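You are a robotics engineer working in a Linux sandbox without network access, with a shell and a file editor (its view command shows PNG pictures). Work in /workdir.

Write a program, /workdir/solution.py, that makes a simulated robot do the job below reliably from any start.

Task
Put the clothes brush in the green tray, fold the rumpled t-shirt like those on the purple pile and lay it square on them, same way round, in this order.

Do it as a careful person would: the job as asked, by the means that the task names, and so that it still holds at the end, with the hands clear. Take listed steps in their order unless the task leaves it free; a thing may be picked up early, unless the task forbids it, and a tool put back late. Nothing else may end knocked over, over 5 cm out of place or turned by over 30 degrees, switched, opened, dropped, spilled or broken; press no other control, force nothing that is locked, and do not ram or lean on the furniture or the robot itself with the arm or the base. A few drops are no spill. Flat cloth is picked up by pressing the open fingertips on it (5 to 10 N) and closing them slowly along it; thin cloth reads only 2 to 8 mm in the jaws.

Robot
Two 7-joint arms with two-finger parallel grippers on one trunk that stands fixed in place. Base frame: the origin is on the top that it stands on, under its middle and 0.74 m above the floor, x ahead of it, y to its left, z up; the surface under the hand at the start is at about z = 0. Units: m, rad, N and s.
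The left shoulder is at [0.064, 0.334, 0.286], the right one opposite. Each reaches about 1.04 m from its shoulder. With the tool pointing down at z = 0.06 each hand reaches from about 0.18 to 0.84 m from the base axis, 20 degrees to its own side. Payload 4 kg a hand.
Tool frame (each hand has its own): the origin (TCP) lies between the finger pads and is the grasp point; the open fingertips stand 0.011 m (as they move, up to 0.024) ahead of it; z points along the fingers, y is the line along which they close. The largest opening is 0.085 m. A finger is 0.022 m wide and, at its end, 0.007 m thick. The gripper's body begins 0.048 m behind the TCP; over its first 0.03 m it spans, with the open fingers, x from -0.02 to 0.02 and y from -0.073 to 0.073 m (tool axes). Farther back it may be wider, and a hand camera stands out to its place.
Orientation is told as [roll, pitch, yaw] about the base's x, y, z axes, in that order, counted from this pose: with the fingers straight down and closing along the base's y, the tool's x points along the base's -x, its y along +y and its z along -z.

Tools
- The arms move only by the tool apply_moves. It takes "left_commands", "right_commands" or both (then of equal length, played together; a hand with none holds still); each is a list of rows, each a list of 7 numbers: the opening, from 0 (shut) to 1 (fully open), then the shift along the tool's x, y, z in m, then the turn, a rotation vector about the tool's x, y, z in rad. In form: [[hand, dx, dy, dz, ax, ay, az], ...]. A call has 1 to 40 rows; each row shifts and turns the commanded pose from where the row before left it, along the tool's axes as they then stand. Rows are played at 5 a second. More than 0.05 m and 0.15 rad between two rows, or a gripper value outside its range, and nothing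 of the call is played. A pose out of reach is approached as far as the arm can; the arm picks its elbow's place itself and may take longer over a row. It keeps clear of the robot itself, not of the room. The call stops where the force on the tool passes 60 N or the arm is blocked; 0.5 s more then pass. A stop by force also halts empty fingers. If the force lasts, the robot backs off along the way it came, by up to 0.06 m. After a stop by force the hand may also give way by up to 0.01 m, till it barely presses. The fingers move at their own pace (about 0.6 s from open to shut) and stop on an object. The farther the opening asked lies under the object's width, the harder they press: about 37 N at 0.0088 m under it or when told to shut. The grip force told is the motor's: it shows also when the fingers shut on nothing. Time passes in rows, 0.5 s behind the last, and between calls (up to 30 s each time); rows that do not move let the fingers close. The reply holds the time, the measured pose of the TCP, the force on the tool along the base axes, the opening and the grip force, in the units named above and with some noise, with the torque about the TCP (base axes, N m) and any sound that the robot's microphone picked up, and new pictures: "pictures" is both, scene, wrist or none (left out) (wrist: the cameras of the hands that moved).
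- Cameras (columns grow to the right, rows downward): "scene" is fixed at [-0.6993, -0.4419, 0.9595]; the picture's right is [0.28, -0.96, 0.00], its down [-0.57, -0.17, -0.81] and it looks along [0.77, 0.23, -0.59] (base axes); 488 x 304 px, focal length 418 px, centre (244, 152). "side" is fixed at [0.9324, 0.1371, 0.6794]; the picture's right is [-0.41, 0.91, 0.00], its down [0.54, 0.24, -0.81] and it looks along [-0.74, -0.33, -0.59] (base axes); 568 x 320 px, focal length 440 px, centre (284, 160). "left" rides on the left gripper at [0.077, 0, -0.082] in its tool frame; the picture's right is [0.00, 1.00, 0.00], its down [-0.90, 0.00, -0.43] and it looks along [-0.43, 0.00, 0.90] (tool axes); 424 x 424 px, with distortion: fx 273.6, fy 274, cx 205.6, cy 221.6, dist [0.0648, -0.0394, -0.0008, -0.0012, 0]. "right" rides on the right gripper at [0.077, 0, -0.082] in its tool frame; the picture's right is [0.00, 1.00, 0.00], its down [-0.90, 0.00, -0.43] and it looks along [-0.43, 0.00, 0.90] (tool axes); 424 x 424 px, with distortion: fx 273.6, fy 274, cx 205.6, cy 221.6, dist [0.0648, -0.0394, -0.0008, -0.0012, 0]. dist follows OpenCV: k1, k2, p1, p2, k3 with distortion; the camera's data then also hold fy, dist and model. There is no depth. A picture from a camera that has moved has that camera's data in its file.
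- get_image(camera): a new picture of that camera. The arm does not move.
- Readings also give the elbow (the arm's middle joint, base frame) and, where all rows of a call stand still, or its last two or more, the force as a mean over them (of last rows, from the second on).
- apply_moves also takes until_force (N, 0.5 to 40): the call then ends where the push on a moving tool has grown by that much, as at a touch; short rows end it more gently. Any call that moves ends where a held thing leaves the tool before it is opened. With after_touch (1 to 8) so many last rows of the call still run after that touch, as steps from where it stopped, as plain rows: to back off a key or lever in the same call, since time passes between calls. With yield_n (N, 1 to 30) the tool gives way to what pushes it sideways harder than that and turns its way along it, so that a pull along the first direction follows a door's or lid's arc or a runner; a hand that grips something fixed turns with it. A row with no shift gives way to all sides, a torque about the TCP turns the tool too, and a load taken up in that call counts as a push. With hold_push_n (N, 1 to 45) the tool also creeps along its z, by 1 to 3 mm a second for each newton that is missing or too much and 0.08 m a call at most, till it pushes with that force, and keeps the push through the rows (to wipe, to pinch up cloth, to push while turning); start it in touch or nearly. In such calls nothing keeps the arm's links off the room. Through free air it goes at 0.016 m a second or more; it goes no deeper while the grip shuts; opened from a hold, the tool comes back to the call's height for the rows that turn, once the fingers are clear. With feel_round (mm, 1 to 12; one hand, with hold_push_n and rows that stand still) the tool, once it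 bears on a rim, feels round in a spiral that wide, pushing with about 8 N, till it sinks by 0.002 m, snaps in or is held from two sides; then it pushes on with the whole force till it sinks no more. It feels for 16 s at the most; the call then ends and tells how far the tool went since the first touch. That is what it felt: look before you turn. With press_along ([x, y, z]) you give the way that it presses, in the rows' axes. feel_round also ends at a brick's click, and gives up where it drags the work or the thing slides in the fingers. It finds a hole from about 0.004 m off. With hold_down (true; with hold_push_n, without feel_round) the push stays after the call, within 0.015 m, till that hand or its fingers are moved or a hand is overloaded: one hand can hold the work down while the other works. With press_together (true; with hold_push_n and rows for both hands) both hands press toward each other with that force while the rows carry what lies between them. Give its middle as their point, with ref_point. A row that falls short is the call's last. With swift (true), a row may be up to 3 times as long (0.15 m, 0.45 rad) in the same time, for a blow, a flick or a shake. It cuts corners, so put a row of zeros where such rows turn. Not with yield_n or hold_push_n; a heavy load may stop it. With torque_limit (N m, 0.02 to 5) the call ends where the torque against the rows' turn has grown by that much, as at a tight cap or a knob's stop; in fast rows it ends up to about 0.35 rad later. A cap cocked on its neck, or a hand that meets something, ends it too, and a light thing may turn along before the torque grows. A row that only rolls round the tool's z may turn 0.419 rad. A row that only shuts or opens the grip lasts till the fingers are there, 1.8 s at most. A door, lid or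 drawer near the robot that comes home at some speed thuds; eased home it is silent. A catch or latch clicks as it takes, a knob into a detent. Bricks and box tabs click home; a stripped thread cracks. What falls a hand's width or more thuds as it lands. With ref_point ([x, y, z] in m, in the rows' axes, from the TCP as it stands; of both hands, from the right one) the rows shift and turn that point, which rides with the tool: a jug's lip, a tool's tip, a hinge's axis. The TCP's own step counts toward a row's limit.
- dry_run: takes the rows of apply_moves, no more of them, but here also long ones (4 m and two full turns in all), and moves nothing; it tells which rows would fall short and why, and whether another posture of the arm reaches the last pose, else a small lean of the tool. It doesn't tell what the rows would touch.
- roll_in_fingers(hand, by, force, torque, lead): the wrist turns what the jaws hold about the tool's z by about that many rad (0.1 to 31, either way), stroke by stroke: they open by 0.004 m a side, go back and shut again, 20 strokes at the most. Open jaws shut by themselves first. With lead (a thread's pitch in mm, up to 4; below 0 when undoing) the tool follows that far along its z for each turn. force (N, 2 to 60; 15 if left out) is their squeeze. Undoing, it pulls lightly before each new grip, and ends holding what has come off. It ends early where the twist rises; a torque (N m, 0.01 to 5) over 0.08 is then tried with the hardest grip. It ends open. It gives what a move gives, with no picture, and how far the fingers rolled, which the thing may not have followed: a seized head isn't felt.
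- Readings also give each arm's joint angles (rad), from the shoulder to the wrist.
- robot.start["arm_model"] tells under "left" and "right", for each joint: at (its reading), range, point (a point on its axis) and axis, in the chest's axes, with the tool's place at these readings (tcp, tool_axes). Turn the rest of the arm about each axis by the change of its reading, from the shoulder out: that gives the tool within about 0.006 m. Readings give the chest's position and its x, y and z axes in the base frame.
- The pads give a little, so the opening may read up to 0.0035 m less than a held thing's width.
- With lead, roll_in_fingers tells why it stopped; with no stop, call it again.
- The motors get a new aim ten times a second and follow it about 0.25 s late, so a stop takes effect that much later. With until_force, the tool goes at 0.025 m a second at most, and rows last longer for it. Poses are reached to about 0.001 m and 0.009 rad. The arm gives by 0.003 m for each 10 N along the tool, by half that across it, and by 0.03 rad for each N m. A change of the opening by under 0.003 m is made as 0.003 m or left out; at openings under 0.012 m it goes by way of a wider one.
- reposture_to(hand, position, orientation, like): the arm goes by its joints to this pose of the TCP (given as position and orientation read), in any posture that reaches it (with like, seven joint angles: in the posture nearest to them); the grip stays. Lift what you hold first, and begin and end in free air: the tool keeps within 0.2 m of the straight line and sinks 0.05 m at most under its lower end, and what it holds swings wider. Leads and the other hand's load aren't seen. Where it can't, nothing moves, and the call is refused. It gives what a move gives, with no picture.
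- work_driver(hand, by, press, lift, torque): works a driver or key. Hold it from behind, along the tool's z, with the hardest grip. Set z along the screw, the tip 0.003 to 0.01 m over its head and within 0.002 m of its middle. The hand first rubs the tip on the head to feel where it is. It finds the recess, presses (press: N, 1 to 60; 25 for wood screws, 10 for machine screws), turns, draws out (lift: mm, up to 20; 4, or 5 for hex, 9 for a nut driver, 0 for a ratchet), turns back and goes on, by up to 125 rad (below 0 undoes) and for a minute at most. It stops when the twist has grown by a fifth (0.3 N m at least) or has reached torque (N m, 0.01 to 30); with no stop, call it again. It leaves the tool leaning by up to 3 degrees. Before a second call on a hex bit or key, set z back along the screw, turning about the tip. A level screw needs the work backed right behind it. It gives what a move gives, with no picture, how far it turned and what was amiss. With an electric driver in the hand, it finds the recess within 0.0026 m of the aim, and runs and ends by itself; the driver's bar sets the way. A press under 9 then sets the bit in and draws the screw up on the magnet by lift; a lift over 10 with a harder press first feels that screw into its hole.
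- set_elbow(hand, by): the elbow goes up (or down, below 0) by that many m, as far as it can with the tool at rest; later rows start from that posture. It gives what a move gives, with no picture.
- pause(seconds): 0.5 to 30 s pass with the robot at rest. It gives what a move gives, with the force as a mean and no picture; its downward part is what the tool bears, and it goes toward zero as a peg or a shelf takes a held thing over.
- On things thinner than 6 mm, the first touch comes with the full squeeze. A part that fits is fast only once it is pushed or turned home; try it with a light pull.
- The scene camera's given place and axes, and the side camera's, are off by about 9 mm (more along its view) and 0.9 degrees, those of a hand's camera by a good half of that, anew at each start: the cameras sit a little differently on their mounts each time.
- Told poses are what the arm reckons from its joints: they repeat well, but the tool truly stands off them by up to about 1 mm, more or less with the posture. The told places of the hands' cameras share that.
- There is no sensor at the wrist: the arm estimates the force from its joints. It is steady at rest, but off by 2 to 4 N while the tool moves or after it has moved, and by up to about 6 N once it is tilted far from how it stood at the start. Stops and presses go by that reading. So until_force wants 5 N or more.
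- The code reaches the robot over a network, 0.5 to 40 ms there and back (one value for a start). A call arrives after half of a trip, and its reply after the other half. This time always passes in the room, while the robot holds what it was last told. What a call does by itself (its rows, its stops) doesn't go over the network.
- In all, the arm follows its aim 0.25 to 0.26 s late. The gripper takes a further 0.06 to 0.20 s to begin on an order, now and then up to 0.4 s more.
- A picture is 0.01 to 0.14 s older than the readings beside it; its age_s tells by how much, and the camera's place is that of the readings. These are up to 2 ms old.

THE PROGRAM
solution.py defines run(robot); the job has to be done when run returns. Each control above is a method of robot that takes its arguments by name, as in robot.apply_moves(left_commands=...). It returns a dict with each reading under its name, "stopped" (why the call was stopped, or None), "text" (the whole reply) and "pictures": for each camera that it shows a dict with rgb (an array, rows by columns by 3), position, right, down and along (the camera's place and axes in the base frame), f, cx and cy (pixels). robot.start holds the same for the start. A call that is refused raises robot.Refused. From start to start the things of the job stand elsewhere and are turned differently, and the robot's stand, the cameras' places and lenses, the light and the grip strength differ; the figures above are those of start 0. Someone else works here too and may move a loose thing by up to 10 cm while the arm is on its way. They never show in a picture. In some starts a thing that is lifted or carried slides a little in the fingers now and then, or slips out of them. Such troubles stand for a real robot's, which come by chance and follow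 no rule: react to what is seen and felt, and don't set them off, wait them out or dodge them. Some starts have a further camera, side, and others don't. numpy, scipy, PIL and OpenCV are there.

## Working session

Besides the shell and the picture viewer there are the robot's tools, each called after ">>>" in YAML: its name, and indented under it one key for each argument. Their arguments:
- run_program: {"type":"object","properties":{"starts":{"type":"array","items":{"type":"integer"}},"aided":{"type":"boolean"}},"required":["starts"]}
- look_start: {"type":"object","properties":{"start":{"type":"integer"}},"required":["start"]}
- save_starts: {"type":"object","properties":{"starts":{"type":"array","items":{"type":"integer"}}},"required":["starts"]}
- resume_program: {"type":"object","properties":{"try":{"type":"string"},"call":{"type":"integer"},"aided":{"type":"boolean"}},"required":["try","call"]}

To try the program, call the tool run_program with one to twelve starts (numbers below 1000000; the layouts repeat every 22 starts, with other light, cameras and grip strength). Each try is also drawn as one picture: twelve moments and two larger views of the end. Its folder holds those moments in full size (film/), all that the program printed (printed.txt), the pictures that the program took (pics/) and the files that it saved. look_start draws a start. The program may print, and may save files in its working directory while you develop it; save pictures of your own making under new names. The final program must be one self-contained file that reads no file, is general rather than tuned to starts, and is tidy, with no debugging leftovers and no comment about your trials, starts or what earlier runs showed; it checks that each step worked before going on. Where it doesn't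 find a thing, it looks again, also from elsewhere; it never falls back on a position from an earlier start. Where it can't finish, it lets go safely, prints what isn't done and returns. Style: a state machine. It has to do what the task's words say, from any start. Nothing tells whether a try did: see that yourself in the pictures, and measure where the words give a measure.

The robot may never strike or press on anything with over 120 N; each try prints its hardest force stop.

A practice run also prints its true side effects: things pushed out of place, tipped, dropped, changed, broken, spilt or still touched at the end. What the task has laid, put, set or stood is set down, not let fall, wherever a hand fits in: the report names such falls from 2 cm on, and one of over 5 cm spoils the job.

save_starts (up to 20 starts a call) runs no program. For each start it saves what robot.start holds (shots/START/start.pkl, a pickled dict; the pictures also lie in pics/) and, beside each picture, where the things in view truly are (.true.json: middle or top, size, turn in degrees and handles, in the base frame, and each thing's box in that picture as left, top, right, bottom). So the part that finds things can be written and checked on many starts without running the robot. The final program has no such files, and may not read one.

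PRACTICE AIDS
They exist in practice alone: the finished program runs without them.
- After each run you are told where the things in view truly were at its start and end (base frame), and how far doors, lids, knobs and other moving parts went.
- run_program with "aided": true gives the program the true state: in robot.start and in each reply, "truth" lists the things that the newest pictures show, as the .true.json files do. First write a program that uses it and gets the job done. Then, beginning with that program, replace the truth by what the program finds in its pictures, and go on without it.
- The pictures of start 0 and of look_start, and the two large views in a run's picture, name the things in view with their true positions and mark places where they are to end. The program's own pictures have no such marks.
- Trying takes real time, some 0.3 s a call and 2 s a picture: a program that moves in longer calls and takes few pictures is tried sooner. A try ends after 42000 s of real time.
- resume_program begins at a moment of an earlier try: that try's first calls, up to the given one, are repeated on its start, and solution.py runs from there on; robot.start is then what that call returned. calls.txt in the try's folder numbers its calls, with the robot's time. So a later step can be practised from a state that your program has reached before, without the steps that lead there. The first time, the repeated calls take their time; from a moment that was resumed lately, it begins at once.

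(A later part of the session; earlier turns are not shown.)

View /workdir/runs/031_start130/film.png

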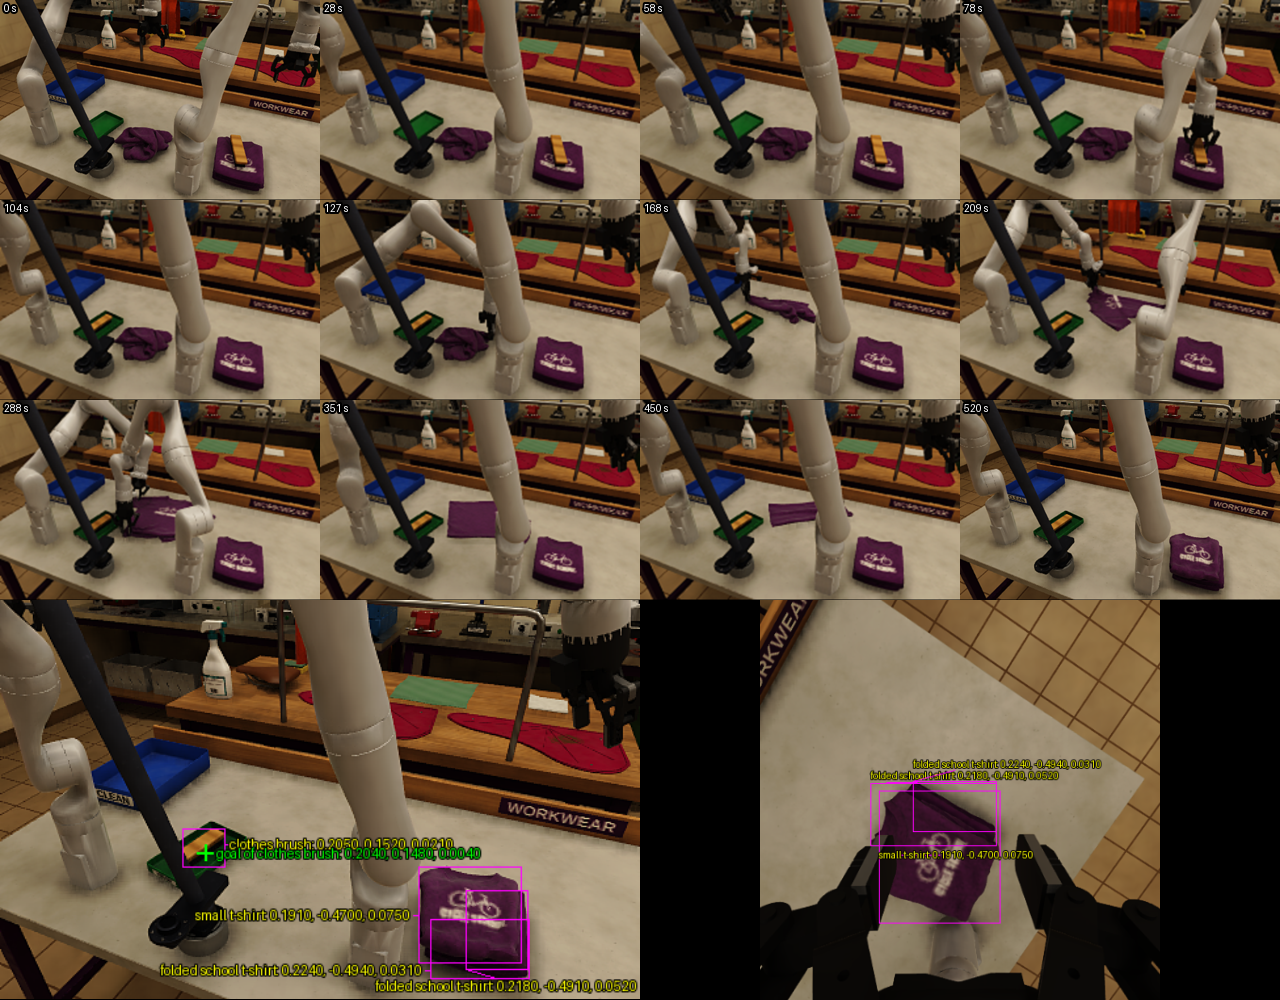

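```bash
cd /workdir; wc dev/src/*; cat dev/src/10_geometry.py dev/src/20_arms.py
```

```text
  167   652  5288 dev/src/10_geometry.py
  284  1690 14613 dev/src/20_arms.py
  309  1986 16883 dev/src/30_sight.py
  227  1454 11248 dev/src/40_shirt.py
  115   784  5945 dev/src/45_paths.py
   34   215  1774 dev/src/48_brush.py
  329  2409 19079 dev/src/50_plans.py
  444  2160 21793 dev/src/60_job.py
 1909 11350 96623 total
"""Put the clothes brush in the green tray, then fold the t-shirt and lay it on its pile.

Points and directions on the table are complex numbers, x + iy in the base frame.
The job itself is the state machine `Job` at the end of this file.
"""
from dataclasses import dataclass, replace

import cv2
import numpy as np
from scipy import ndimage
from scipy.spatial.transform import Rotation, Slerp


class Setback(Exception):
    """A step did not work out; the job lets go, looks again and carries on."""


# ----------------------------------------------------------------------------- plane geometry

CELL = 0.004
CORNER = -0.5 - 1.1j
GRID = CORNER + CELL * (np.arange(400)[:, None] + 1j * np.arange(550))


def unit(z):
    return z / np.maximum(np.abs(z), 1e-9)


def dot(a, b):
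    return (np.conj(a) * b).real


def cross(a, b):
    """Positive where b points to the left of a."""
    return (np.conj(a) * b).imag


def mirror(z, point, along):
    return point + along ** 2 * np.conj(z - point)


def off_segment(z, a, b):
    share = np.clip(dot(b - a, z - a) / np.maximum(np.abs(b - a) ** 2, 1e-9), 0, 1)
    return np.abs(z - a - share * (b - a))


def ramp(value, good, bad):
    """A cost that is 0 up to `good` and passes 1 at `bad`."""
    return np.clip((value - good) / (bad - good), 0, None) ** 2


def xyz(z, height):
    return np.stack(np.broadcast_arrays(np.real(z), np.imag(z), height), -1)


def flat(position):
    return position[..., 0] + 1j * position[..., 1]


def cell(z):
    index = (np.asarray(z) - CORNER) / CELL + (0.5 + 0.5j)
    return (np.clip(index.real, 0, GRID.shape[0] - 1).astype(int),
            np.clip(index.imag, 0, GRID.shape[1] - 1).astype(int))


def at(field, z):
    return field[cell(z)]


def between_cells(field, z):
    index = (z - CORNER) / CELL
    return ndimage.map_coordinates(field, [index.real, index.imag], order=1, mode="nearest")


def outside(mask):
    """Signed distance to the mask's edge, negative within it."""
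    def depth(region):
        steps = cv2.distanceTransform(region.astype(np.uint8), cv2.DIST_L2, cv2.DIST_MASK_PRECISE)
        return np.clip(steps - 0.5, 0, 500) * CELL
    return depth(~mask) - depth(mask)


def drawn(polygon):
    """The cells whose centres lie in the polygon."""
    index = (polygon - CORNER) / CELL
    low = np.maximum(np.floor([index.real.min(), index.imag.min()]), 0).astype(int)
    high = np.maximum(np.ceil([index.real.max(), index.imag.max()]) + 1, 0).astype(int)
    window = slice(low[0], high[0]), slice(low[1], high[1])
    spokes = polygon[:, None, None] - GRID[window]
    mask = np.zeros(GRID.shape, bool)
    mask[window] = np.abs(np.angle(np.roll(spokes, -1, 0) * np.conj(spokes)).sum(0)) > np.pi
    return mask


def opened(mask, radius):
    return outside(outside(mask) < -radius) < radius


def closed(mask, radius):
    return ~opened(~mask, radius)


def area(mask):
    return mask.sum() * CELL ** 2


def patches(mask, least):
    """The connected parts of a mask that have at least this area, largest first."""
    labels, _ = ndimage.label(mask)
    sizes = np.bincount(labels.ravel())[1:] * CELL ** 2
    return [labels == k + 1 for k in np.argsort(-sizes) if sizes[k] >= least]


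def border(mask):
    contours, _ = cv2.findContours(mask.astype(np.uint8), cv2.RETR_EXTERNAL, cv2.CHAIN_APPROX_NONE)
    contour = max(contours, key=len)[:, 0]
    return GRID[contour[:, 1], contour[:, 0]]


def hull(points):
    """The convex hull, anticlockwise."""
    return points[cv2.convexHull(np.float32(xyz(points, 0)[:, :2]), returnPoints=False)[:, 0]]


def spaced(polygon, count):
    """So many points, evenly spread round a closed polygon."""
    ring = np.append(polygon, polygon[0])
    way = np.append(0, np.cumsum(np.abs(np.diff(ring))))
    return np.interp(np.arange(count) * way[-1] / count, way, ring)


@dataclass
class Box:
    """A rectangle on the table; `along` is the unit direction of its length."""
    centre: complex
    along: complex
    length: float
    width: float

    @classmethod
    def around(cls, mask):
        centre, size, degrees = cv2.minAreaRect(np.float32(xyz(GRID[mask], 0)[:, :2]))
        along = np.exp(1j * np.radians(degrees + (0 if size[0] > size[1] else 90)))
        return cls(complex(*centre), along, max(size) + CELL / 2, min(size) + CELL / 2)

    def corners(self, margin=0.0):
        ends, sides = np.array([1, 1, -1, -1]), np.array([-1j, 1j, 1j, -1j])
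        return self.centre + self.along * (ends * (self.length / 2 + margin) + sides * (self.width / 2 + margin))

    def mask(self, margin=0.0):
        return drawn(self.corners(margin))


def minimise(cost, guesses, spread, keep=6, rounds=16, trials=48):
    """Refine the best guesses (rows of parameters) by a shrinking random search."""
    rng = np.random.default_rng(0)
    best = guesses[np.argsort(cost(guesses))[:keep]]
    for scale in np.geomspace(1, 0.06, rounds):
        steps = rng.normal(size=(len(best), trials, len(spread))) * scale * np.asarray(spread)
        steps[:, 0] = 0
        tried = best[:, None] + steps
        costs = cost(tried.reshape(-1, len(spread))).reshape(len(best), trials)
        best = tried[np.arange(len(best)), costs.argmin(1)]
    costs = costs.min(1)
    return best[costs.argmin()], costs.min()


# ----------------------------------------------------------------------------- the arms

HANDS = ("left", "right")
OTHER = {"left": "right", "right": "left"}
SIDE = {"left": 1, "right": -1}
BASE = {"left": 0.06 + 0.33j, "right": 0.06 - 0.33j}
JOINT_SIGNS = {"left": np.array([-1, 1, 1, 1, 1, 1, 1]), "right": np.array([1, 1, -1, 1, -1, 1, -1])}
SHOULDER_HEIGHT, UPPER_ARM, FOREARM, WRIST_TO_TCP = 0.2857, 0.4208, 0.3143, 0.3095
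FULL_OPENING, FINGER_WIDTH = 0.085, 0.022
CAMERA_IN_TOOL = np.array([0.077, 0, -0.082])
CAMERA_PITCH = 0.446
HALF_TURN = np.diag([-1.0, -1, 1])
POINTING_DOWN = np.diag([-1.0, 1, -1])
# Balls that cover the wrist, the gripper and its camera (tool frame), and the mast: x, y, z, radius.
HAND_BALLS = np.array([[0, 0, -0.24, 0.048], [0, 0, -0.17, 0.045], [-0.01, 0, -0.11, 0.046],
                       [0.055, 0.022, -0.155, 0.025], [0.055, -0.022, -0.155, 0.025], [0.08, 0, -0.095, 0.027],
                       [0, 0.04, -0.06, 0.03], [0, -0.04, -0.06, 0.03],
                       [0, 0.025, 0.005, 0.014], [0, -0.025, 0.005, 0.014]])
FINGER_BALLS = 2  # the last ones
MAST_BALLS = np.linspace([0, 0, 0.02, 0.052], [-0.15, 0, 0.9, 0.035], 14)


def turn_about(axis, angle):
    """Rotation matrices about x (0), y (1) or z (2)."""
    matrix = np.zeros(np.shape(angle) + (3, 3))
    i, j = (axis + 1) % 3, (axis + 2) % 3
    matrix[..., axis, axis] = 1
    matrix[..., i, i] = matrix[..., j, j] = np.cos(angle)
    matrix[..., j, i] = np.sin(angle)
    matrix[..., i, j] = -np.sin(angle)
    return matrix


def tool_axes(yaw, lean=0j):
    """Fingers down with the camera towards `yaw`, then tipped towards `lean` by its length."""
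    towards = np.angle(lean)
    return (turn_about(2, towards) @ turn_about(1, -np.abs(lean)) @ turn_about(2, yaw - towards)
            @ HALF_TURN @ POINTING_DOWN)


def angles_between(axes, other_axes):
    return np.arccos(np.clip(((axes * other_axes).sum((-1, -2)) - 1) / 2, -1, 1))


def forward(hand, joints):
    """Elbow, wrist, TCP and tool axes at these joint angles."""
    q = np.moveaxis(joints, -1, 0)
    axes = turn_about(2, q[0]) @ turn_about(1, q[1])
    elbow = xyz(BASE[hand], SHOULDER_HEIGHT) + UPPER_ARM * axes[..., 2]
    axes = axes @ turn_about(2, q[2]) @ turn_about(1, q[3])
    wrist = elbow + FOREARM * axes[..., 2]
    axes = axes @ turn_about(2, q[4]) @ turn_about(1, q[5]) @ turn_about(2, q[6]) @ HALF_TURN
    return elbow, wrist, wrist + WRIST_TO_TCP * axes[..., 2], axes


def posture(hand, position, axes):
    """Joint angles for a pose with the elbow up, and their strain: over 1 is out of reach."""
    wrist = position - WRIST_TO_TCP * axes[..., 2] - xyz(BASE[hand], SHOULDER_HEIGHT)
    reach = np.linalg.norm(wrist, axis=-1)
    swing = np.angle(flat(wrist))
    bend = np.arccos(np.clip((reach ** 2 - UPPER_ARM ** 2 - FOREARM ** 2) / (2 * UPPER_ARM * FOREARM), -1, 1))
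    lift = (np.arctan2(np.abs(flat(wrist)), wrist[..., 2])
            - np.arctan2(FOREARM * np.sin(bend), UPPER_ARM + FOREARM * np.cos(bend)))
    rest = turn_about(1, -lift - bend) @ turn_about(2, -swing) @ axes @ HALF_TURN
    twist = np.arctan2(rest[..., 1, 2], rest[..., 0, 2])
    nod = np.arccos(np.clip(rest[..., 2, 2], -1, 1))
    roll = np.arctan2(rest[..., 2, 1], -rest[..., 2, 0])
    strain = (ramp(reach, 0.70, 0.729) + ramp(reach, 0.29, 0.255) + ramp(np.abs(flat(wrist)), 0.1, 0.04)
              + ramp(np.abs(swing), 1.9, 2.6) + ramp(np.abs(twist), 1.0, 2.0) + ramp(nod, 1.78, 1.98)
              + ramp(nod, 0.45, 0.15) + ramp(np.abs(roll), 2.1, 2.8) + ramp(lift, -0.15, -0.6))
    return np.stack([swing, lift, 0 * swing, bend, twist, nod, roll], -1), strain


def lean_table():
    """The outward lean of the tool that an arm needs, by distance and height in centimetres."""
    distance, height, lean = np.meshgrid(np.arange(56) / 50, np.arange(41) / 50, np.linspace(-0.9, 1.5, 41),
                                         indexing="ij")
    _, strain = posture("left", xyz(BASE["left"] + distance, height), tool_axes(0.0, lean + 0j))
    best = lean[0, 0][(lean ** 2 + 2 * strain).argmin(-1)]
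    return ndimage.gaussian_filter(best, 0.8, mode="nearest")


LEAN_TABLE = lean_table()


def easy_lean(hand, point, height):
    outward = point - BASE[hand]
    return unit(outward) * ndimage.map_coordinates(LEAN_TABLE, [np.abs(outward) * 50, height * 50], order=1,
                                                   mode="nearest")


def through(keys, steps):
    """Rows that run evenly from each key row to the next, in so many steps for each."""
    keys = np.array(keys, float)
    return np.vstack([keys[:1]] + [np.linspace(a, b, n + 1)[1:] for a, b, n in zip(keys[:-1], keys[1:], steps)])


def body(hand, joints, slack=0.0):
    """Balls that cover an arm. `slack` allows for the elbow, whose place the arm picks itself."""
    elbow, wrist, tcp, axes = forward(hand, joints)
    shoulder = xyz(BASE[hand], SHOULDER_HEIGHT) + 0 * elbow
    play = slack * np.sin(joints[..., 3] / 2)
    links = [(shoulder * [1, 1, share], 0.05) for share in (0.1, 0.4, 0.7, 1)]
    links += [(shoulder + share * (elbow - shoulder), 0.052 + share * play) for share in (0.2, 0.4, 0.6, 0.8, 1)]
    links += [(wrist + share * (elbow - wrist), 0.05 + share * play) for share in (0.75, 0.5, 0.25, 0)]
    links += [(tcp + axes @ ball[:3], ball[3]) for ball in HAND_BALLS]
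    return np.stack([np.concatenate([centre, (radius + 0 * play)[..., None]], -1) for centre, radius in links], -2)


def gap_between(balls, other_balls):
    a, b = np.float32(balls[..., :, None, :]), np.float32(other_balls[..., None, :, :])
    squares = sum((a[..., k] - b[..., k]) ** 2 for k in range(3))
    return (np.sqrt(squares) - a[..., 3] - b[..., 3]).min((-1, -2))


def parked(hand):
    """A posture above the arm's own base, off to its side."""
    outward = np.exp(1j * SIDE[hand])
    return posture(hand, xyz(BASE[hand] + 0.3 * outward, 0.46), tool_axes(np.angle(outward), 0.35 * outward))[0]


RESTS = {hand: parked(hand) for hand in HANDS}


class Arms:
    """Plays paths of absolute poses, and keeps the arms off each other and off the site."""

    ELBOW_SLACK = 0.04

    def __init__(self, robot, site):
        self.robot, self.site, self.reply = robot, site, robot.start
        self.pose = {hand: self.measured(hand) for hand in HANDS}
        self.opening = {hand: self.width(hand) for hand in HANDS}

    def measured(self, hand):
        axes = Rotation.from_euler("xyz", self.reply[hand + "_orientation"]).as_matrix() @ POINTING_DOWN
        return np.array(self.reply[hand + "_position"]), axes

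    def joints(self, hand):
        return np.array(self.reply[hand + "_joint angles"]) * JOINT_SIGNS[hand]

    def width(self, hand):
        return self.reply[hand + "_grip_width"]

    def holds(self, hand):
        """Whether the fingers were told to shut and have something between them."""
        return self.opening[hand] < 0.027 and self.width(hand) > self.opening[hand] + 0.001

    def play(self, paths, opening=None, **options):
        """Follow {hand: (positions, axes)} with {hand: a width, or one for each row}; tell why it stopped."""
        count = len(next(iter(paths.values()))[0])
        for first in range(0, count, 40):
            commands = {}
            for hand, (positions, axes) in paths.items():
                widths = np.broadcast_to((opening or {}).get(hand, self.opening[hand]), count)
                rows = commands[hand + "_commands"] = []
                for k in range(first, min(first + 40, count)):
                    position, frame = self.pose[hand]
                    rows.append([min(float(widths[k]) / FULL_OPENING, 1.0),
                                 *(frame.T @ (positions[k] - position)).tolist(),
                                 *Rotation.from_matrix(frame.T @ axes[k]).as_rotvec().tolist()])
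                    self.pose[hand], self.opening[hand] = (positions[k], axes[k]), widths[k]
            missed = self.send(commands, options)
            if self.reply["stopped"]:
                return self.reply["stopped"]
            if missed > 0.025:
                return "a pose was out of reach"
        return None

    def send(self, commands, options):
        """Make one call, and return how far the hands ended from their aims."""
        try:
            self.reply = self.robot.apply_moves(**commands, **options)
        except self.robot.Refused as refusal:
            self.pose = {hand: self.measured(hand) for hand in HANDS}
            raise Setback(f"a move was refused ({refusal})") from refusal
        return self.note_misses()

    def note_misses(self):
        worst = 0.0
        for hand in HANDS:
            position, axes = self.measured(hand)
            missed = np.linalg.norm(position - self.pose[hand][0])
            if missed > 0.008 or angles_between(axes, self.pose[hand][1]) > 0.04 or self.reply["stopped"]:
                self.pose[hand] = position, axes
            worst = max(worst, missed)
        return worst

    def follow(self, paths, opening=None, **options):
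        """Like play, but a stop is a setback."""
        stopped = self.play(paths, opening, **options)
        if stopped:
            raise Setback(stopped)

    def straight(self, shifts, step=0.04, rows=1):
        """Paths that shift the hands by {hand: vector} without turning them."""
        rows = int(max([rows] + [np.ceil(np.linalg.norm(shift) / step) for shift in shifts.values()]))
        return {hand: (self.pose[hand][0] + np.arange(1, rows + 1)[:, None] / rows * np.asarray(shift),
                       [self.pose[hand][1]] * rows) for hand, shift in shifts.items()}

    def set_fingers(self, hands, width):
        self.follow(self.straight(dict.fromkeys(hands, np.zeros(3))), dict.fromkeys(hands, width))

    def trace(self, paths, step, **options):
        """Run from where the hands are through {hand: (positions, axes)}, by at most `step` a row."""
        swift = step > 0.045
        paths = {hand: [np.concatenate([[now], later]) for now, later in zip(self.pose[hand], path)]
                 for hand, path in paths.items()}
        effort = np.max([np.hypot(np.linalg.norm(np.diff(positions, axis=0), axis=1) / step,
                                  angles_between(axes[1:], axes[:-1]) / (0.25 if swift else 0.135))
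                         for positions, axes in paths.values()], 0)
        effort = np.append(0, np.cumsum(effort + 1e-6))
        moments = np.linspace(0, effort[-1], int(np.ceil(effort[-1])) + 1)[1:]
        self.follow({hand: (np.stack([np.interp(moments, effort, column) for column in positions.T], -1),
                            Slerp(effort, Rotation.from_matrix(axes))(moments).as_matrix())
                     for hand, (positions, axes) in paths.items()}, swift=swift, **options)

    def rise(self, hands, height=0.16):
        """Take the hands straight up to this height."""
        shifts = {hand: [0, 0, height - self.pose[hand][0][2]] for hand in hands
                  if self.pose[hand][0][2] < height - 0.01}
        if shifts:
            self.play(self.straight(shifts))

    def travel(self, goals, opening=FULL_OPENING):
        """Go through free air to {hand: (position, axes)}; a hand without a goal parks. Empty hands open."""
        ends = {hand: posture(hand, *goals[hand])[0] if hand in goals else RESTS[hand] for hand in HANDS}
        routes = []
        for first, second in OTHER.items():
            last = [(second, ends[second]), (first, ends[first])]
            routes += [last, [(first, RESTS[first])] + last, [(first, RESTS[first]), (second, RESTS[second])] + last]
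        room, route = max(((self.room_on_the_way(route), route) for route in map(self.round_the_site, routes)),
                          key=lambda entry: min(entry[0], 0.03) - 0.002 * len(entry[1]))
        if room < 0:
            raise Setback("there is no free way for the arms")
        for hand, joints in route:
            self.swing(hand, joints)
        exact = {hand: ([position], [axes]) for hand, (position, axes) in goals.items()}
        if exact:
            self.follow(exact, {hand: opening for hand in goals if not self.holds(hand)})

    def round_the_site(self, route):
        """The route with the arm drawn in for each leg that would otherwise sweep over something."""
        joints, legs = {hand: self.joints(hand) for hand in HANDS}, []
        for hand, end in route:
            gaps = self.site.gap(body(hand, np.linspace(joints[hand], end, 16)))
            if gaps.min() < min(gaps[0], gaps[-1], 0.02) - 0.005:
                legs += [(hand, np.append(swing, RESTS[hand][1:])) for swing in (joints[hand][0], end[0])]
            legs.append((hand, end))
            joints[hand] = end
        return legs

    def room_on_the_way(self, route):
        """The least room that the arms have if their joints move evenly, one arm at a time."""
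        joints, room = {hand: self.joints(hand) for hand in HANDS}, np.inf
        for hand, end in route:
            path, joints[hand] = np.linspace(joints[hand], end, 16), end
            balls = body(hand, path)
            gaps = np.min([gap_between(balls, body(OTHER[hand], joints[OTHER[hand]])), self.site.gap(balls),
                           forward(hand, path)[2][:, 2] - 0.07], 0)
            room = min(room, gaps[1:].min() - min(gaps[0] - 0.005, 0))
        return room

    def swing(self, hand, end):
        """Take one arm to a posture by its joints, in legs that are nearly straight."""
        start = self.joints(hand)
        if np.abs(end - start).max() < 0.05:
            return
        way = forward(hand, np.linspace(start, end, 9))[2]
        bow = np.linalg.norm(way - np.linspace(way[0], way[-1], 9), axis=1).max()
        for joints in np.linspace(start, end, int(np.sqrt(bow / 0.14)) + 2)[1:]:
            position, axes = forward(hand, joints)[2:]
            try:
                self.reply = self.robot.reposture_to(
                    hand=hand, position=position.tolist(), like=(joints * JOINT_SIGNS[hand]).tolist(),
                    orientation=Rotation.from_matrix(axes @ POINTING_DOWN.T).as_euler("xyz").tolist())
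            except self.robot.Refused:
                steps = int(np.abs(joints - self.joints(hand)).sum() / 0.1) + 2
                self.follow({hand: forward(hand, np.linspace(self.joints(hand), joints, steps)[1:])[2:]}, swift=True)
                continue
            self.pose[hand] = position, axes
            if self.note_misses() > 0.025 or self.reply["stopped"]:
                raise Setback(self.reply["stopped"] or "a posture was not reached")
```

```bash
cd /workdir; cat dev/src/30_sight.py
```

```text
# ----------------------------------------------------------------------------- seeing

UNSEEN, TABLE, FLOOR, PURPLE, GREEN, WOOD, ELSE = range(7)
WOODEN = (WOOD, FLOOR)  # pale wood has the colour of the floor
PILE_HEIGHT, TRAY_HEIGHT, BRUSH_HEIGHT, FURNITURE_HEIGHT = 0.062, 0.025, 0.034, 0.13
PILE_LENGTH, PILE_WIDTH, TRAY_LENGTH, TRAY_WIDTH = 0.229, 0.189, 0.212, 0.132
# A folded shirt from above, collar towards +x.
PILE_OUTLINE = np.array([-0.11, -0.107 - 0.083j, 0.09 - 0.09j, 0.109 - 0.049j, 0.098, 0.109 + 0.049j, 0.09 + 0.09j,
                         -0.107 + 0.083j])
FREE_ROWS = 250  # the fingers cover the hand cameras' pictures below this row


def colours(rgb):
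    """Warmth, greenness and brightness; the first two do not depend on the exposure."""
    red, green, blue = np.moveaxis(cv2.GaussianBlur(np.float32(rgb), (0, 0), 1.0) + 4, -1, 0)
    return np.log(red / blue), np.log(green * green / (red * blue)), (red + green + blue) / 3


def table_colour(pictures):
    """Warmth and greenness of the table, the least warm of the large bright surfaces."""
    warmth, greenness, brightness = np.concatenate([colours(p["rgb"][:FREE_ROWS]) for p in pictures], 1)
    bright = (brightness > 0.6 * np.percentile(brightness, 90)) & (np.abs(greenness) < 0.4) & (warmth > -0.3)
    table = bright & (np.abs(warmth - np.percentile(warmth[bright], 10)) < 0.08)
    return np.median(warmth[table]), np.median(greenness[table])


class View:
    """A hand camera's picture, with each pixel sorted by what it shows."""

    def __init__(self, picture, robot_balls, finger_width, white, squint=0j):
        self.picture, self.position = picture, np.asarray(picture["position"])
        axes = np.array([picture["right"], picture["down"], picture["along"]])
        self.axes = Rotation.from_rotvec([squint.imag, squint.real, 0]).as_matrix().T @ axes
        warmth, greenness, brightness = colours(picture["rgb"])
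        warmth, greenness = warmth - white[0], greenness - white[1]
        neutral = (np.abs(warmth) < 0.2) & (np.abs(greenness) < 0.2)
        self.light = brightness / (np.percentile(brightness[neutral], 90) if neutral.any() else 128)
        self.labels = np.select(
            [neutral & (self.light > 0.35),
             (greenness < -0.55) & (np.abs(warmth) < 0.45),
             greenness > 0.7,
             (warmth > 0.25) & (warmth < 0.76) & (np.abs(greenness - 0.1) < 0.2) & (self.light > 0.25),
             (warmth > 0.7) & (greenness > -0.1) & (self.light > 0.35)],
            [TABLE, PURPLE, GREEN, FLOOR, WOOD], ELSE).astype(np.uint8)
        self.hide_robot(robot_balls, finger_width)

    def hide_robot(self, balls, finger_width):
        self.labels[-14:] = UNSEEN
        if finger_width > 0.08:
            self.labels[FREE_ROWS:, :118] = self.labels[FREE_ROWS:, 292:] = UNSEEN
        else:
            self.labels[FREE_ROWS - 10:] = UNSEEN
        for first, second in zip(balls[:-1], balls[1:]):
            for ball in np.linspace(first, second, 4) if np.linalg.norm(first - second) < 0.13 else [first]:
                offset = self.axes @ (ball[:3] - self.position)
                if offset[2] > 0.08 and np.hypot(*offset[:2]) < 1.3 * offset[2]:
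                    radius = self.picture["f"] * (ball[3] + 0.008) * np.linalg.norm(offset) / offset[2] ** 2
                    cv2.circle(self.labels, [int(v) for v in self.pixels(ball[:3])], int(radius), UNSEEN, -1)

    def pixels(self, positions):
        offset = (positions - self.position) @ self.axes.T
        x, y = np.clip(np.moveaxis(offset[..., :2] / np.maximum(offset[..., 2:], 1e-3), -1, 0), -1.3, 1.3)
        k1, k2, p1, p2, k3 = self.picture.get("dist", np.zeros(5))
        r2 = x * x + y * y
        gain = 1 + r2 * (k1 + r2 * (k2 + r2 * k3))
        x, y = x * gain + 2 * p1 * x * y + p2 * (r2 + 2 * x * x), y * gain + p1 * (r2 + 2 * y * y) + 2 * p2 * x * y
        return (np.float32(x * self.picture["f"] + self.picture["cx"]),
                np.float32(y * self.picture.get("fy", self.picture["f"]) + self.picture["cy"]))

    def from_above(self, height=0.0, image=None):
        """The labels (or another image of the picture's size) on the grid, at this height."""
        blend = cv2.INTER_NEAREST if image is None else cv2.INTER_LINEAR
        return cv2.remap(self.labels if image is None else image, *self.pixels(xyz(GRID, height)), blend)

    def shadow(self, box, height):
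        """The cells that a box of this height covers or hides."""
        eye = flat(self.position)
        top = eye + (box.corners(0.012) - eye) * self.position[2] / (self.position[2] - height)
        return drawn(hull(np.append(box.corners(0.012), top)))


def merged(views, height=0.0):
    """Labels on the grid, each from the first view that sees the cell."""
    labels = np.zeros(GRID.shape, np.uint8)
    for view in views:
        labels = np.where(labels == UNSEEN, view.from_above(height), labels)
    return labels


def solid(mask, gap=0.014):
    """A mask with its print, holes and specks removed."""
    return opened(ndimage.binary_fill_holes(closed(ndimage.binary_opening(mask), gap)), 0.004)


def squint_between(first, second):
    """A camera's error of aim, from two views straight down from one point with different yaw."""
    common = (np.abs(GRID - flat(first.position)) < 0.36)
    images = []
    for view in (first, second):
        common &= outside(view.from_above() == UNSEEN) > 0.04
        light = np.log(view.light)
        images.append(view.from_above(image=light - cv2.GaussianBlur(light, (0, 0), 8)))
    try:
        match, warp = cv2.findTransformECC(images[1], images[0], np.eye(2, 3, dtype=np.float32),
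                                           cv2.MOTION_TRANSLATION, (3, 60, 1e-5), np.uint8(common), 5)
    except cv2.error:
        return 0j
    shift = CELL * complex(warp[1, 2], warp[0, 2])
    squint = shift / (first.position[2] * (flat(second.axes[0]) - flat(first.axes[0])))
    return squint if match > 0.6 and abs(squint) < 0.035 else 0j


def camera_pose(point, height, yaw, pitch=0.0):
    """The tool's pose that puts its camera there, looking down with the picture's top towards `yaw`."""
    axes = tool_axes(yaw, (CAMERA_PITCH + pitch) * np.exp(1j * np.asarray(yaw)))
    return xyz(point, height) - axes @ CAMERA_IN_TOOL, axes


class Eyes:
    """Takes the hand cameras to where they see what is asked for."""

    def __init__(self, robot, arms):
        self.robot, self.arms = robot, arms
        self.white, self.squint = {}, dict.fromkeys(HANDS, 0j)

    def shoot(self, hand):
        balls = np.vstack([body(hand, self.arms.joints(hand))[:9], body(OTHER[hand], self.arms.joints(OTHER[hand])),
                           MAST_BALLS])
        return self.robot.get_image(camera=hand)["pictures"][hand], balls, self.arms.width(hand)

    def view(self, hand):
        return View(*self.shoot(hand), self.white[hand], self.squint[hand])

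    def survey(self, distance=0.3):
        """Views all round both arms. The first two also tell each camera's colours and aim."""
        shots = {hand: [] for hand in HANDS}
        for swings, yaw in (((0.2, 0.2), 0.55), ((0.2, 0.2), -0.55), ((1.1, -0.4), 0), ((1.1, -1.1), 0),
                            ((-0.4, 1.1), 0), ((-1.1, 1.1), 0)):
            goals = {}
            for hand, swing, side in zip(HANDS, swings, (1, -1)):
                goals[hand] = camera_pose(BASE[hand] + distance * np.exp(1j * side * swing), 0.64,
                                          side * (swing + yaw))
            self.arms.travel(goals)
            for hand in HANDS:
                shots[hand].append(self.shoot(hand))
        for hand in HANDS:
            self.white[hand] = table_colour([shot[0] for shot in shots[hand]])
            self.squint[hand] = squint_between(*[View(*shot, self.white[hand]) for shot in shots[hand][:2]])
        return [View(*shot, self.white[hand], self.squint[hand]) for hand in HANDS for shot in shots[hand]]

    def look(self, points, height=0.66, unlike=()):
        """One view that shows as many of the points as can be, from elsewhere than the views `unlike`."""
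        points = np.atleast_1d(points)
        points = points[::len(points) // 80 + 1]
        distance, swing, yaw, pitch = (values.ravel() for values in np.meshgrid(
            np.arange(0.18, 0.8, 0.05), np.arange(-1.5, 1.55, 0.15), [-0.5, 0, 0.5], [-0.15, 0, 0.2]))
        options = []
        for hand in HANDS:
            eye = BASE[hand] + distance * np.exp(1j * swing)
            positions, axes = camera_pose(eye, height, swing + yaw, pitch)
            joints, strain = posture(hand, positions, axes)
            rays = (xyz(points, 0) - xyz(eye, height)[:, None]) @ axes @ turn_about(1, -CAMERA_PITCH)
            up, side = rays[..., 0] / rays[..., 2], np.abs(rays[..., 1] / rays[..., 2])
            missed = np.minimum(ramp(up, 0.55, 0.8) + ramp(up, 0.08, -0.1) + ramp(side, 0.5, 0.74), 1).mean(1)
            behind = np.minimum(ramp(off_segment(BASE[OTHER[hand]], eye[:, None], points), 0.12, 0.05), 1).mean(1)
            cost = 6 * (missed + behind) + 2 * strain + np.abs(points.mean() - eye) / height
            for view in unlike:
                cost += 3 * (np.abs(flat(view.position) - eye) < 0.12)
            balls = body(hand, joints, Arms.ELBOW_SLACK)
            room = np.minimum(self.arms.site.gap(balls), gap_between(balls, body(OTHER[hand], RESTS[OTHER[hand]])))
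            best = np.argmin(cost + 99 * (room < 0.04))
            options.append((cost[best] + 4 * self.arms.holds(hand), hand, positions[best], axes[best]))
        _, hand, position, axes = min(options, key=lambda option: option[0])
        self.arms.travel({hand: (position, axes)})
        return self.view(hand)


def fit_outline(outline, mask, unseen, near, search, along=0j):
    """Where, near a point, the points of an outline lie best on a mask's edge: centre, direction and misfit.

    If `along` is given, the direction is roughly that.
    """
    distance, seen = outside(mask), outside(unseen) > 0.012

    def misfit(params):
        place, turn = params[:, :1] + 1j * params[:, 1:2], np.exp(1j * params[:, 2:])
        edge, inner = (place + turn * outline * scale for scale in (1, 0.6))
        return (np.where(at(seen, edge), np.minimum(np.abs(between_cells(distance, edge)), 0.014), 0.012).mean(1)
                + 0.03 * (at(seen, inner) & ~at(mask, inner)).mean(1)
                + 0.004 * abs(along) * ramp(np.abs(np.angle(turn[:, 0] * np.conj(along))), 0.6, 1.2))

    guesses = np.random.default_rng(0).uniform(-1, 1, (3000, 3)) * [search, search, np.pi] + [near.real, near.imag, 0]
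    (x, y, angle), cost = minimise(misfit, guesses, [0.012, 0.012, 0.12], keep=8)
    return complex(x, y), np.exp(1j * angle), cost


def find_tray(views, within):
    """The green tray's rim, or None."""
    labels = merged(views, TRAY_HEIGHT - 0.004)
    rim = Box(0j, 1, TRAY_LENGTH, TRAY_WIDTH)
    for patch in patches(solid(labels == GREEN, 0.03) & within, 0.015):
        centre, along, misfit = fit_outline(spaced(rim.corners(), 48), patch, labels == UNSEEN, GRID[patch].mean(), 0.03)
        if misfit < 0.006:
            return replace(rim, centre=centre, along=along)
    return None


def find_brush(views, within, height):
    """The brush's wooden back, taken to be at this height; or None."""
    labels = merged(views, height)
    for patch in patches(opened(closed(np.isin(labels, WOODEN), 0.004), 0.004) & within, 0.0015):
        box = Box.around(patch)
        if 0.115 < box.length < 0.19 and box.width < 0.075 and np.mean(labels[patch] == WOOD) > 0.15:
            return box
    return None


def print_on(pile, labels):
    """The middle of the print that shows on the pile, or None."""
    emblem = pile.mask(-0.018) & np.isin(labels, (TABLE, ELSE))
    return GRID[emblem].mean() if area(emblem) > 3e-4 else None


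def find_pile(views, near, search=0.12):
    """The pile near a point, with `along` towards its collar, and how ill the outline fits."""
    top, foot = merged(views, PILE_HEIGHT - 0.012), merged(views, 0.01)
    gap = 0.025 if area((top == WOOD) & (np.abs(GRID - near) < 0.12)) > 0.002 else 0.008
    purple = solid(np.isin(top, (PURPLE, WOOD)), gap) & solid(np.isin(foot, (PURPLE, WOOD, UNSEEN)), gap)
    outline = spaced(PILE_OUTLINE, 48)
    centre, along, misfit = fit_outline(outline, purple, top == UNSEEN, near, search)
    emblem = print_on(Box(centre, along, PILE_WIDTH, PILE_WIDTH), top)
    if emblem is not None and abs(centre - emblem) > 0.012:
        centre, along, misfit = fit_outline(outline, purple, top == UNSEEN, centre, 0.03, unit(centre - emblem))
    return Box(centre, along, PILE_LENGTH, PILE_WIDTH), misfit


def pick_out_pile(views, within):
    """Of the purple things in view, the one that is squared up or has the brush on it; or None."""
    top, options = merged(views, PILE_HEIGHT), [(0.01, None)]
    for patch in patches(opened(solid(np.isin(top, (PURPLE, WOOD)) & within), 0.03), 0.02):
        if area(patch & (top == PURPLE)) > 0.012:
            near = GRID[patch].mean()
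            pile, misfit = find_pile(sorted(views, key=lambda view: abs(flat(view.position) - near)), near, 0.2)
            options.append((misfit - 0.006 * (area(pile.mask() & (top == WOOD)) > 0.002), pile))
    return min(options, key=lambda option: option[0])[1]


class Site:
    """The table top and what stands on it."""

    def __init__(self):
        self.surface = np.zeros(GRID.shape, bool)
        self.furniture, self.tall = np.zeros(GRID.shape), np.ones(GRID.shape)  # distances from them
        self.obstacles = [(self.furniture, FURNITURE_HEIGHT)]
        self.pile = self.tray = self.clear = self.room = self.ease = None

    def chart(self, views):
        """Find the table top, and the furniture on and around it. What stands beyond the table may be tall."""
        labels = np.array([view.from_above() for view in views])
        seen = (labels != UNSEEN).sum(0)

        def mostly(*kinds):
            return np.isin(labels, kinds).sum(0) > 0.5 * seen

        things = solid(np.isin(labels, (PURPLE, GREEN)).sum(0) > 0.25 * seen, 0.035)
        robot = np.min([np.abs(GRID - point) for point in (0, *BASE.values())], 0) < 0.1
        tops = patches(opened(closed(mostly(TABLE) | things | robot, 0.015), 0.03), 0.2)
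        bare = opened(mostly(TABLE), 0.015) & (tops[0] if tops else False)
        if area(bare) < 0.1:
            raise Setback("the table was not found")
        extent = drawn(hull(GRID[bare]))
        self.surface = tops[0] & extent
        furniture = opened(~self.surface & ~(mostly(FLOOR, TABLE) & ~extent), 0.008)
        own_space = np.min([np.abs(GRID - base) for base in BASE.values()], 0) < 0.42
        beyond = (outside(extent) > 0.06) & (outside(opened(furniture & (seen > 0), 0.012)) < 0.1)
        self.furniture, self.tall = outside(furniture), outside(beyond & ~own_space)
        self.obstacles = [(self.furniture, FURNITURE_HEIGHT), (self.tall, 2.0)]

    def within(self, margin=0.03):
        return outside(self.surface) < margin

    def arrange(self, pile, tray):
        """Note where the pile and the tray stand, and so where cloth may lie and hands may work."""
        self.pile, self.tray = pile, tray
        off_pile, off_tray, edge = outside(pile.mask(0.006)), outside(tray.mask()), -outside(self.surface)
        self.obstacles[2:] = [(off_pile, PILE_HEIGHT), (off_tray, BRUSH_HEIGHT + 0.004)]
        self.clear = np.min([self.furniture, off_pile, off_tray,
                             *(np.abs(GRID - point) - 0.055 for point in (0, *BASE.values()))], 0)
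        self.room = np.minimum(self.clear, edge + 0.015)
        cramped = (ramp(self.furniture, 0.11, 0.06) + ramp(off_pile, 0.06, 0.025) + ramp(off_tray, 0.05, 0.02)
                   + ramp(edge, 0.045, 0.015))
        self.ease = {}
        for hand, base in BASE.items():
            reach = np.abs(GRID - base)
            self.ease[hand] = np.minimum(9, cramped + ramp(reach, 0.66, 0.85) + ramp(reach, 0.28, 0.16)
                                         + ramp(off_segment(0, base, GRID), 0.18, 0.115)
                                         + ramp(off_segment(BASE[OTHER[hand]], base, GRID), 0.2, 0.13))

    def gap(self, balls):
        """The least room between an arm and the site, the mast or its own fixed column."""
        own = gap_between(balls[..., -len(HAND_BALLS):, :], balls[..., :4, :]) - 0.04
        balls = balls[..., 4:, :]
        cells, heights = cell(flat(balls)), balls[..., 2]
        gaps = np.min([np.hypot(np.maximum(distance[cells], 0), np.maximum(heights - height, 0))
                       for distance, height in self.obstacles], 0) - balls[..., 3]
        table = (heights - balls[..., 3])[..., :-FINGER_BALLS]
        return np.min([gaps.min(-1), table.min(-1), gap_between(balls, MAST_BALLS) - 0.01, own], 0)
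```

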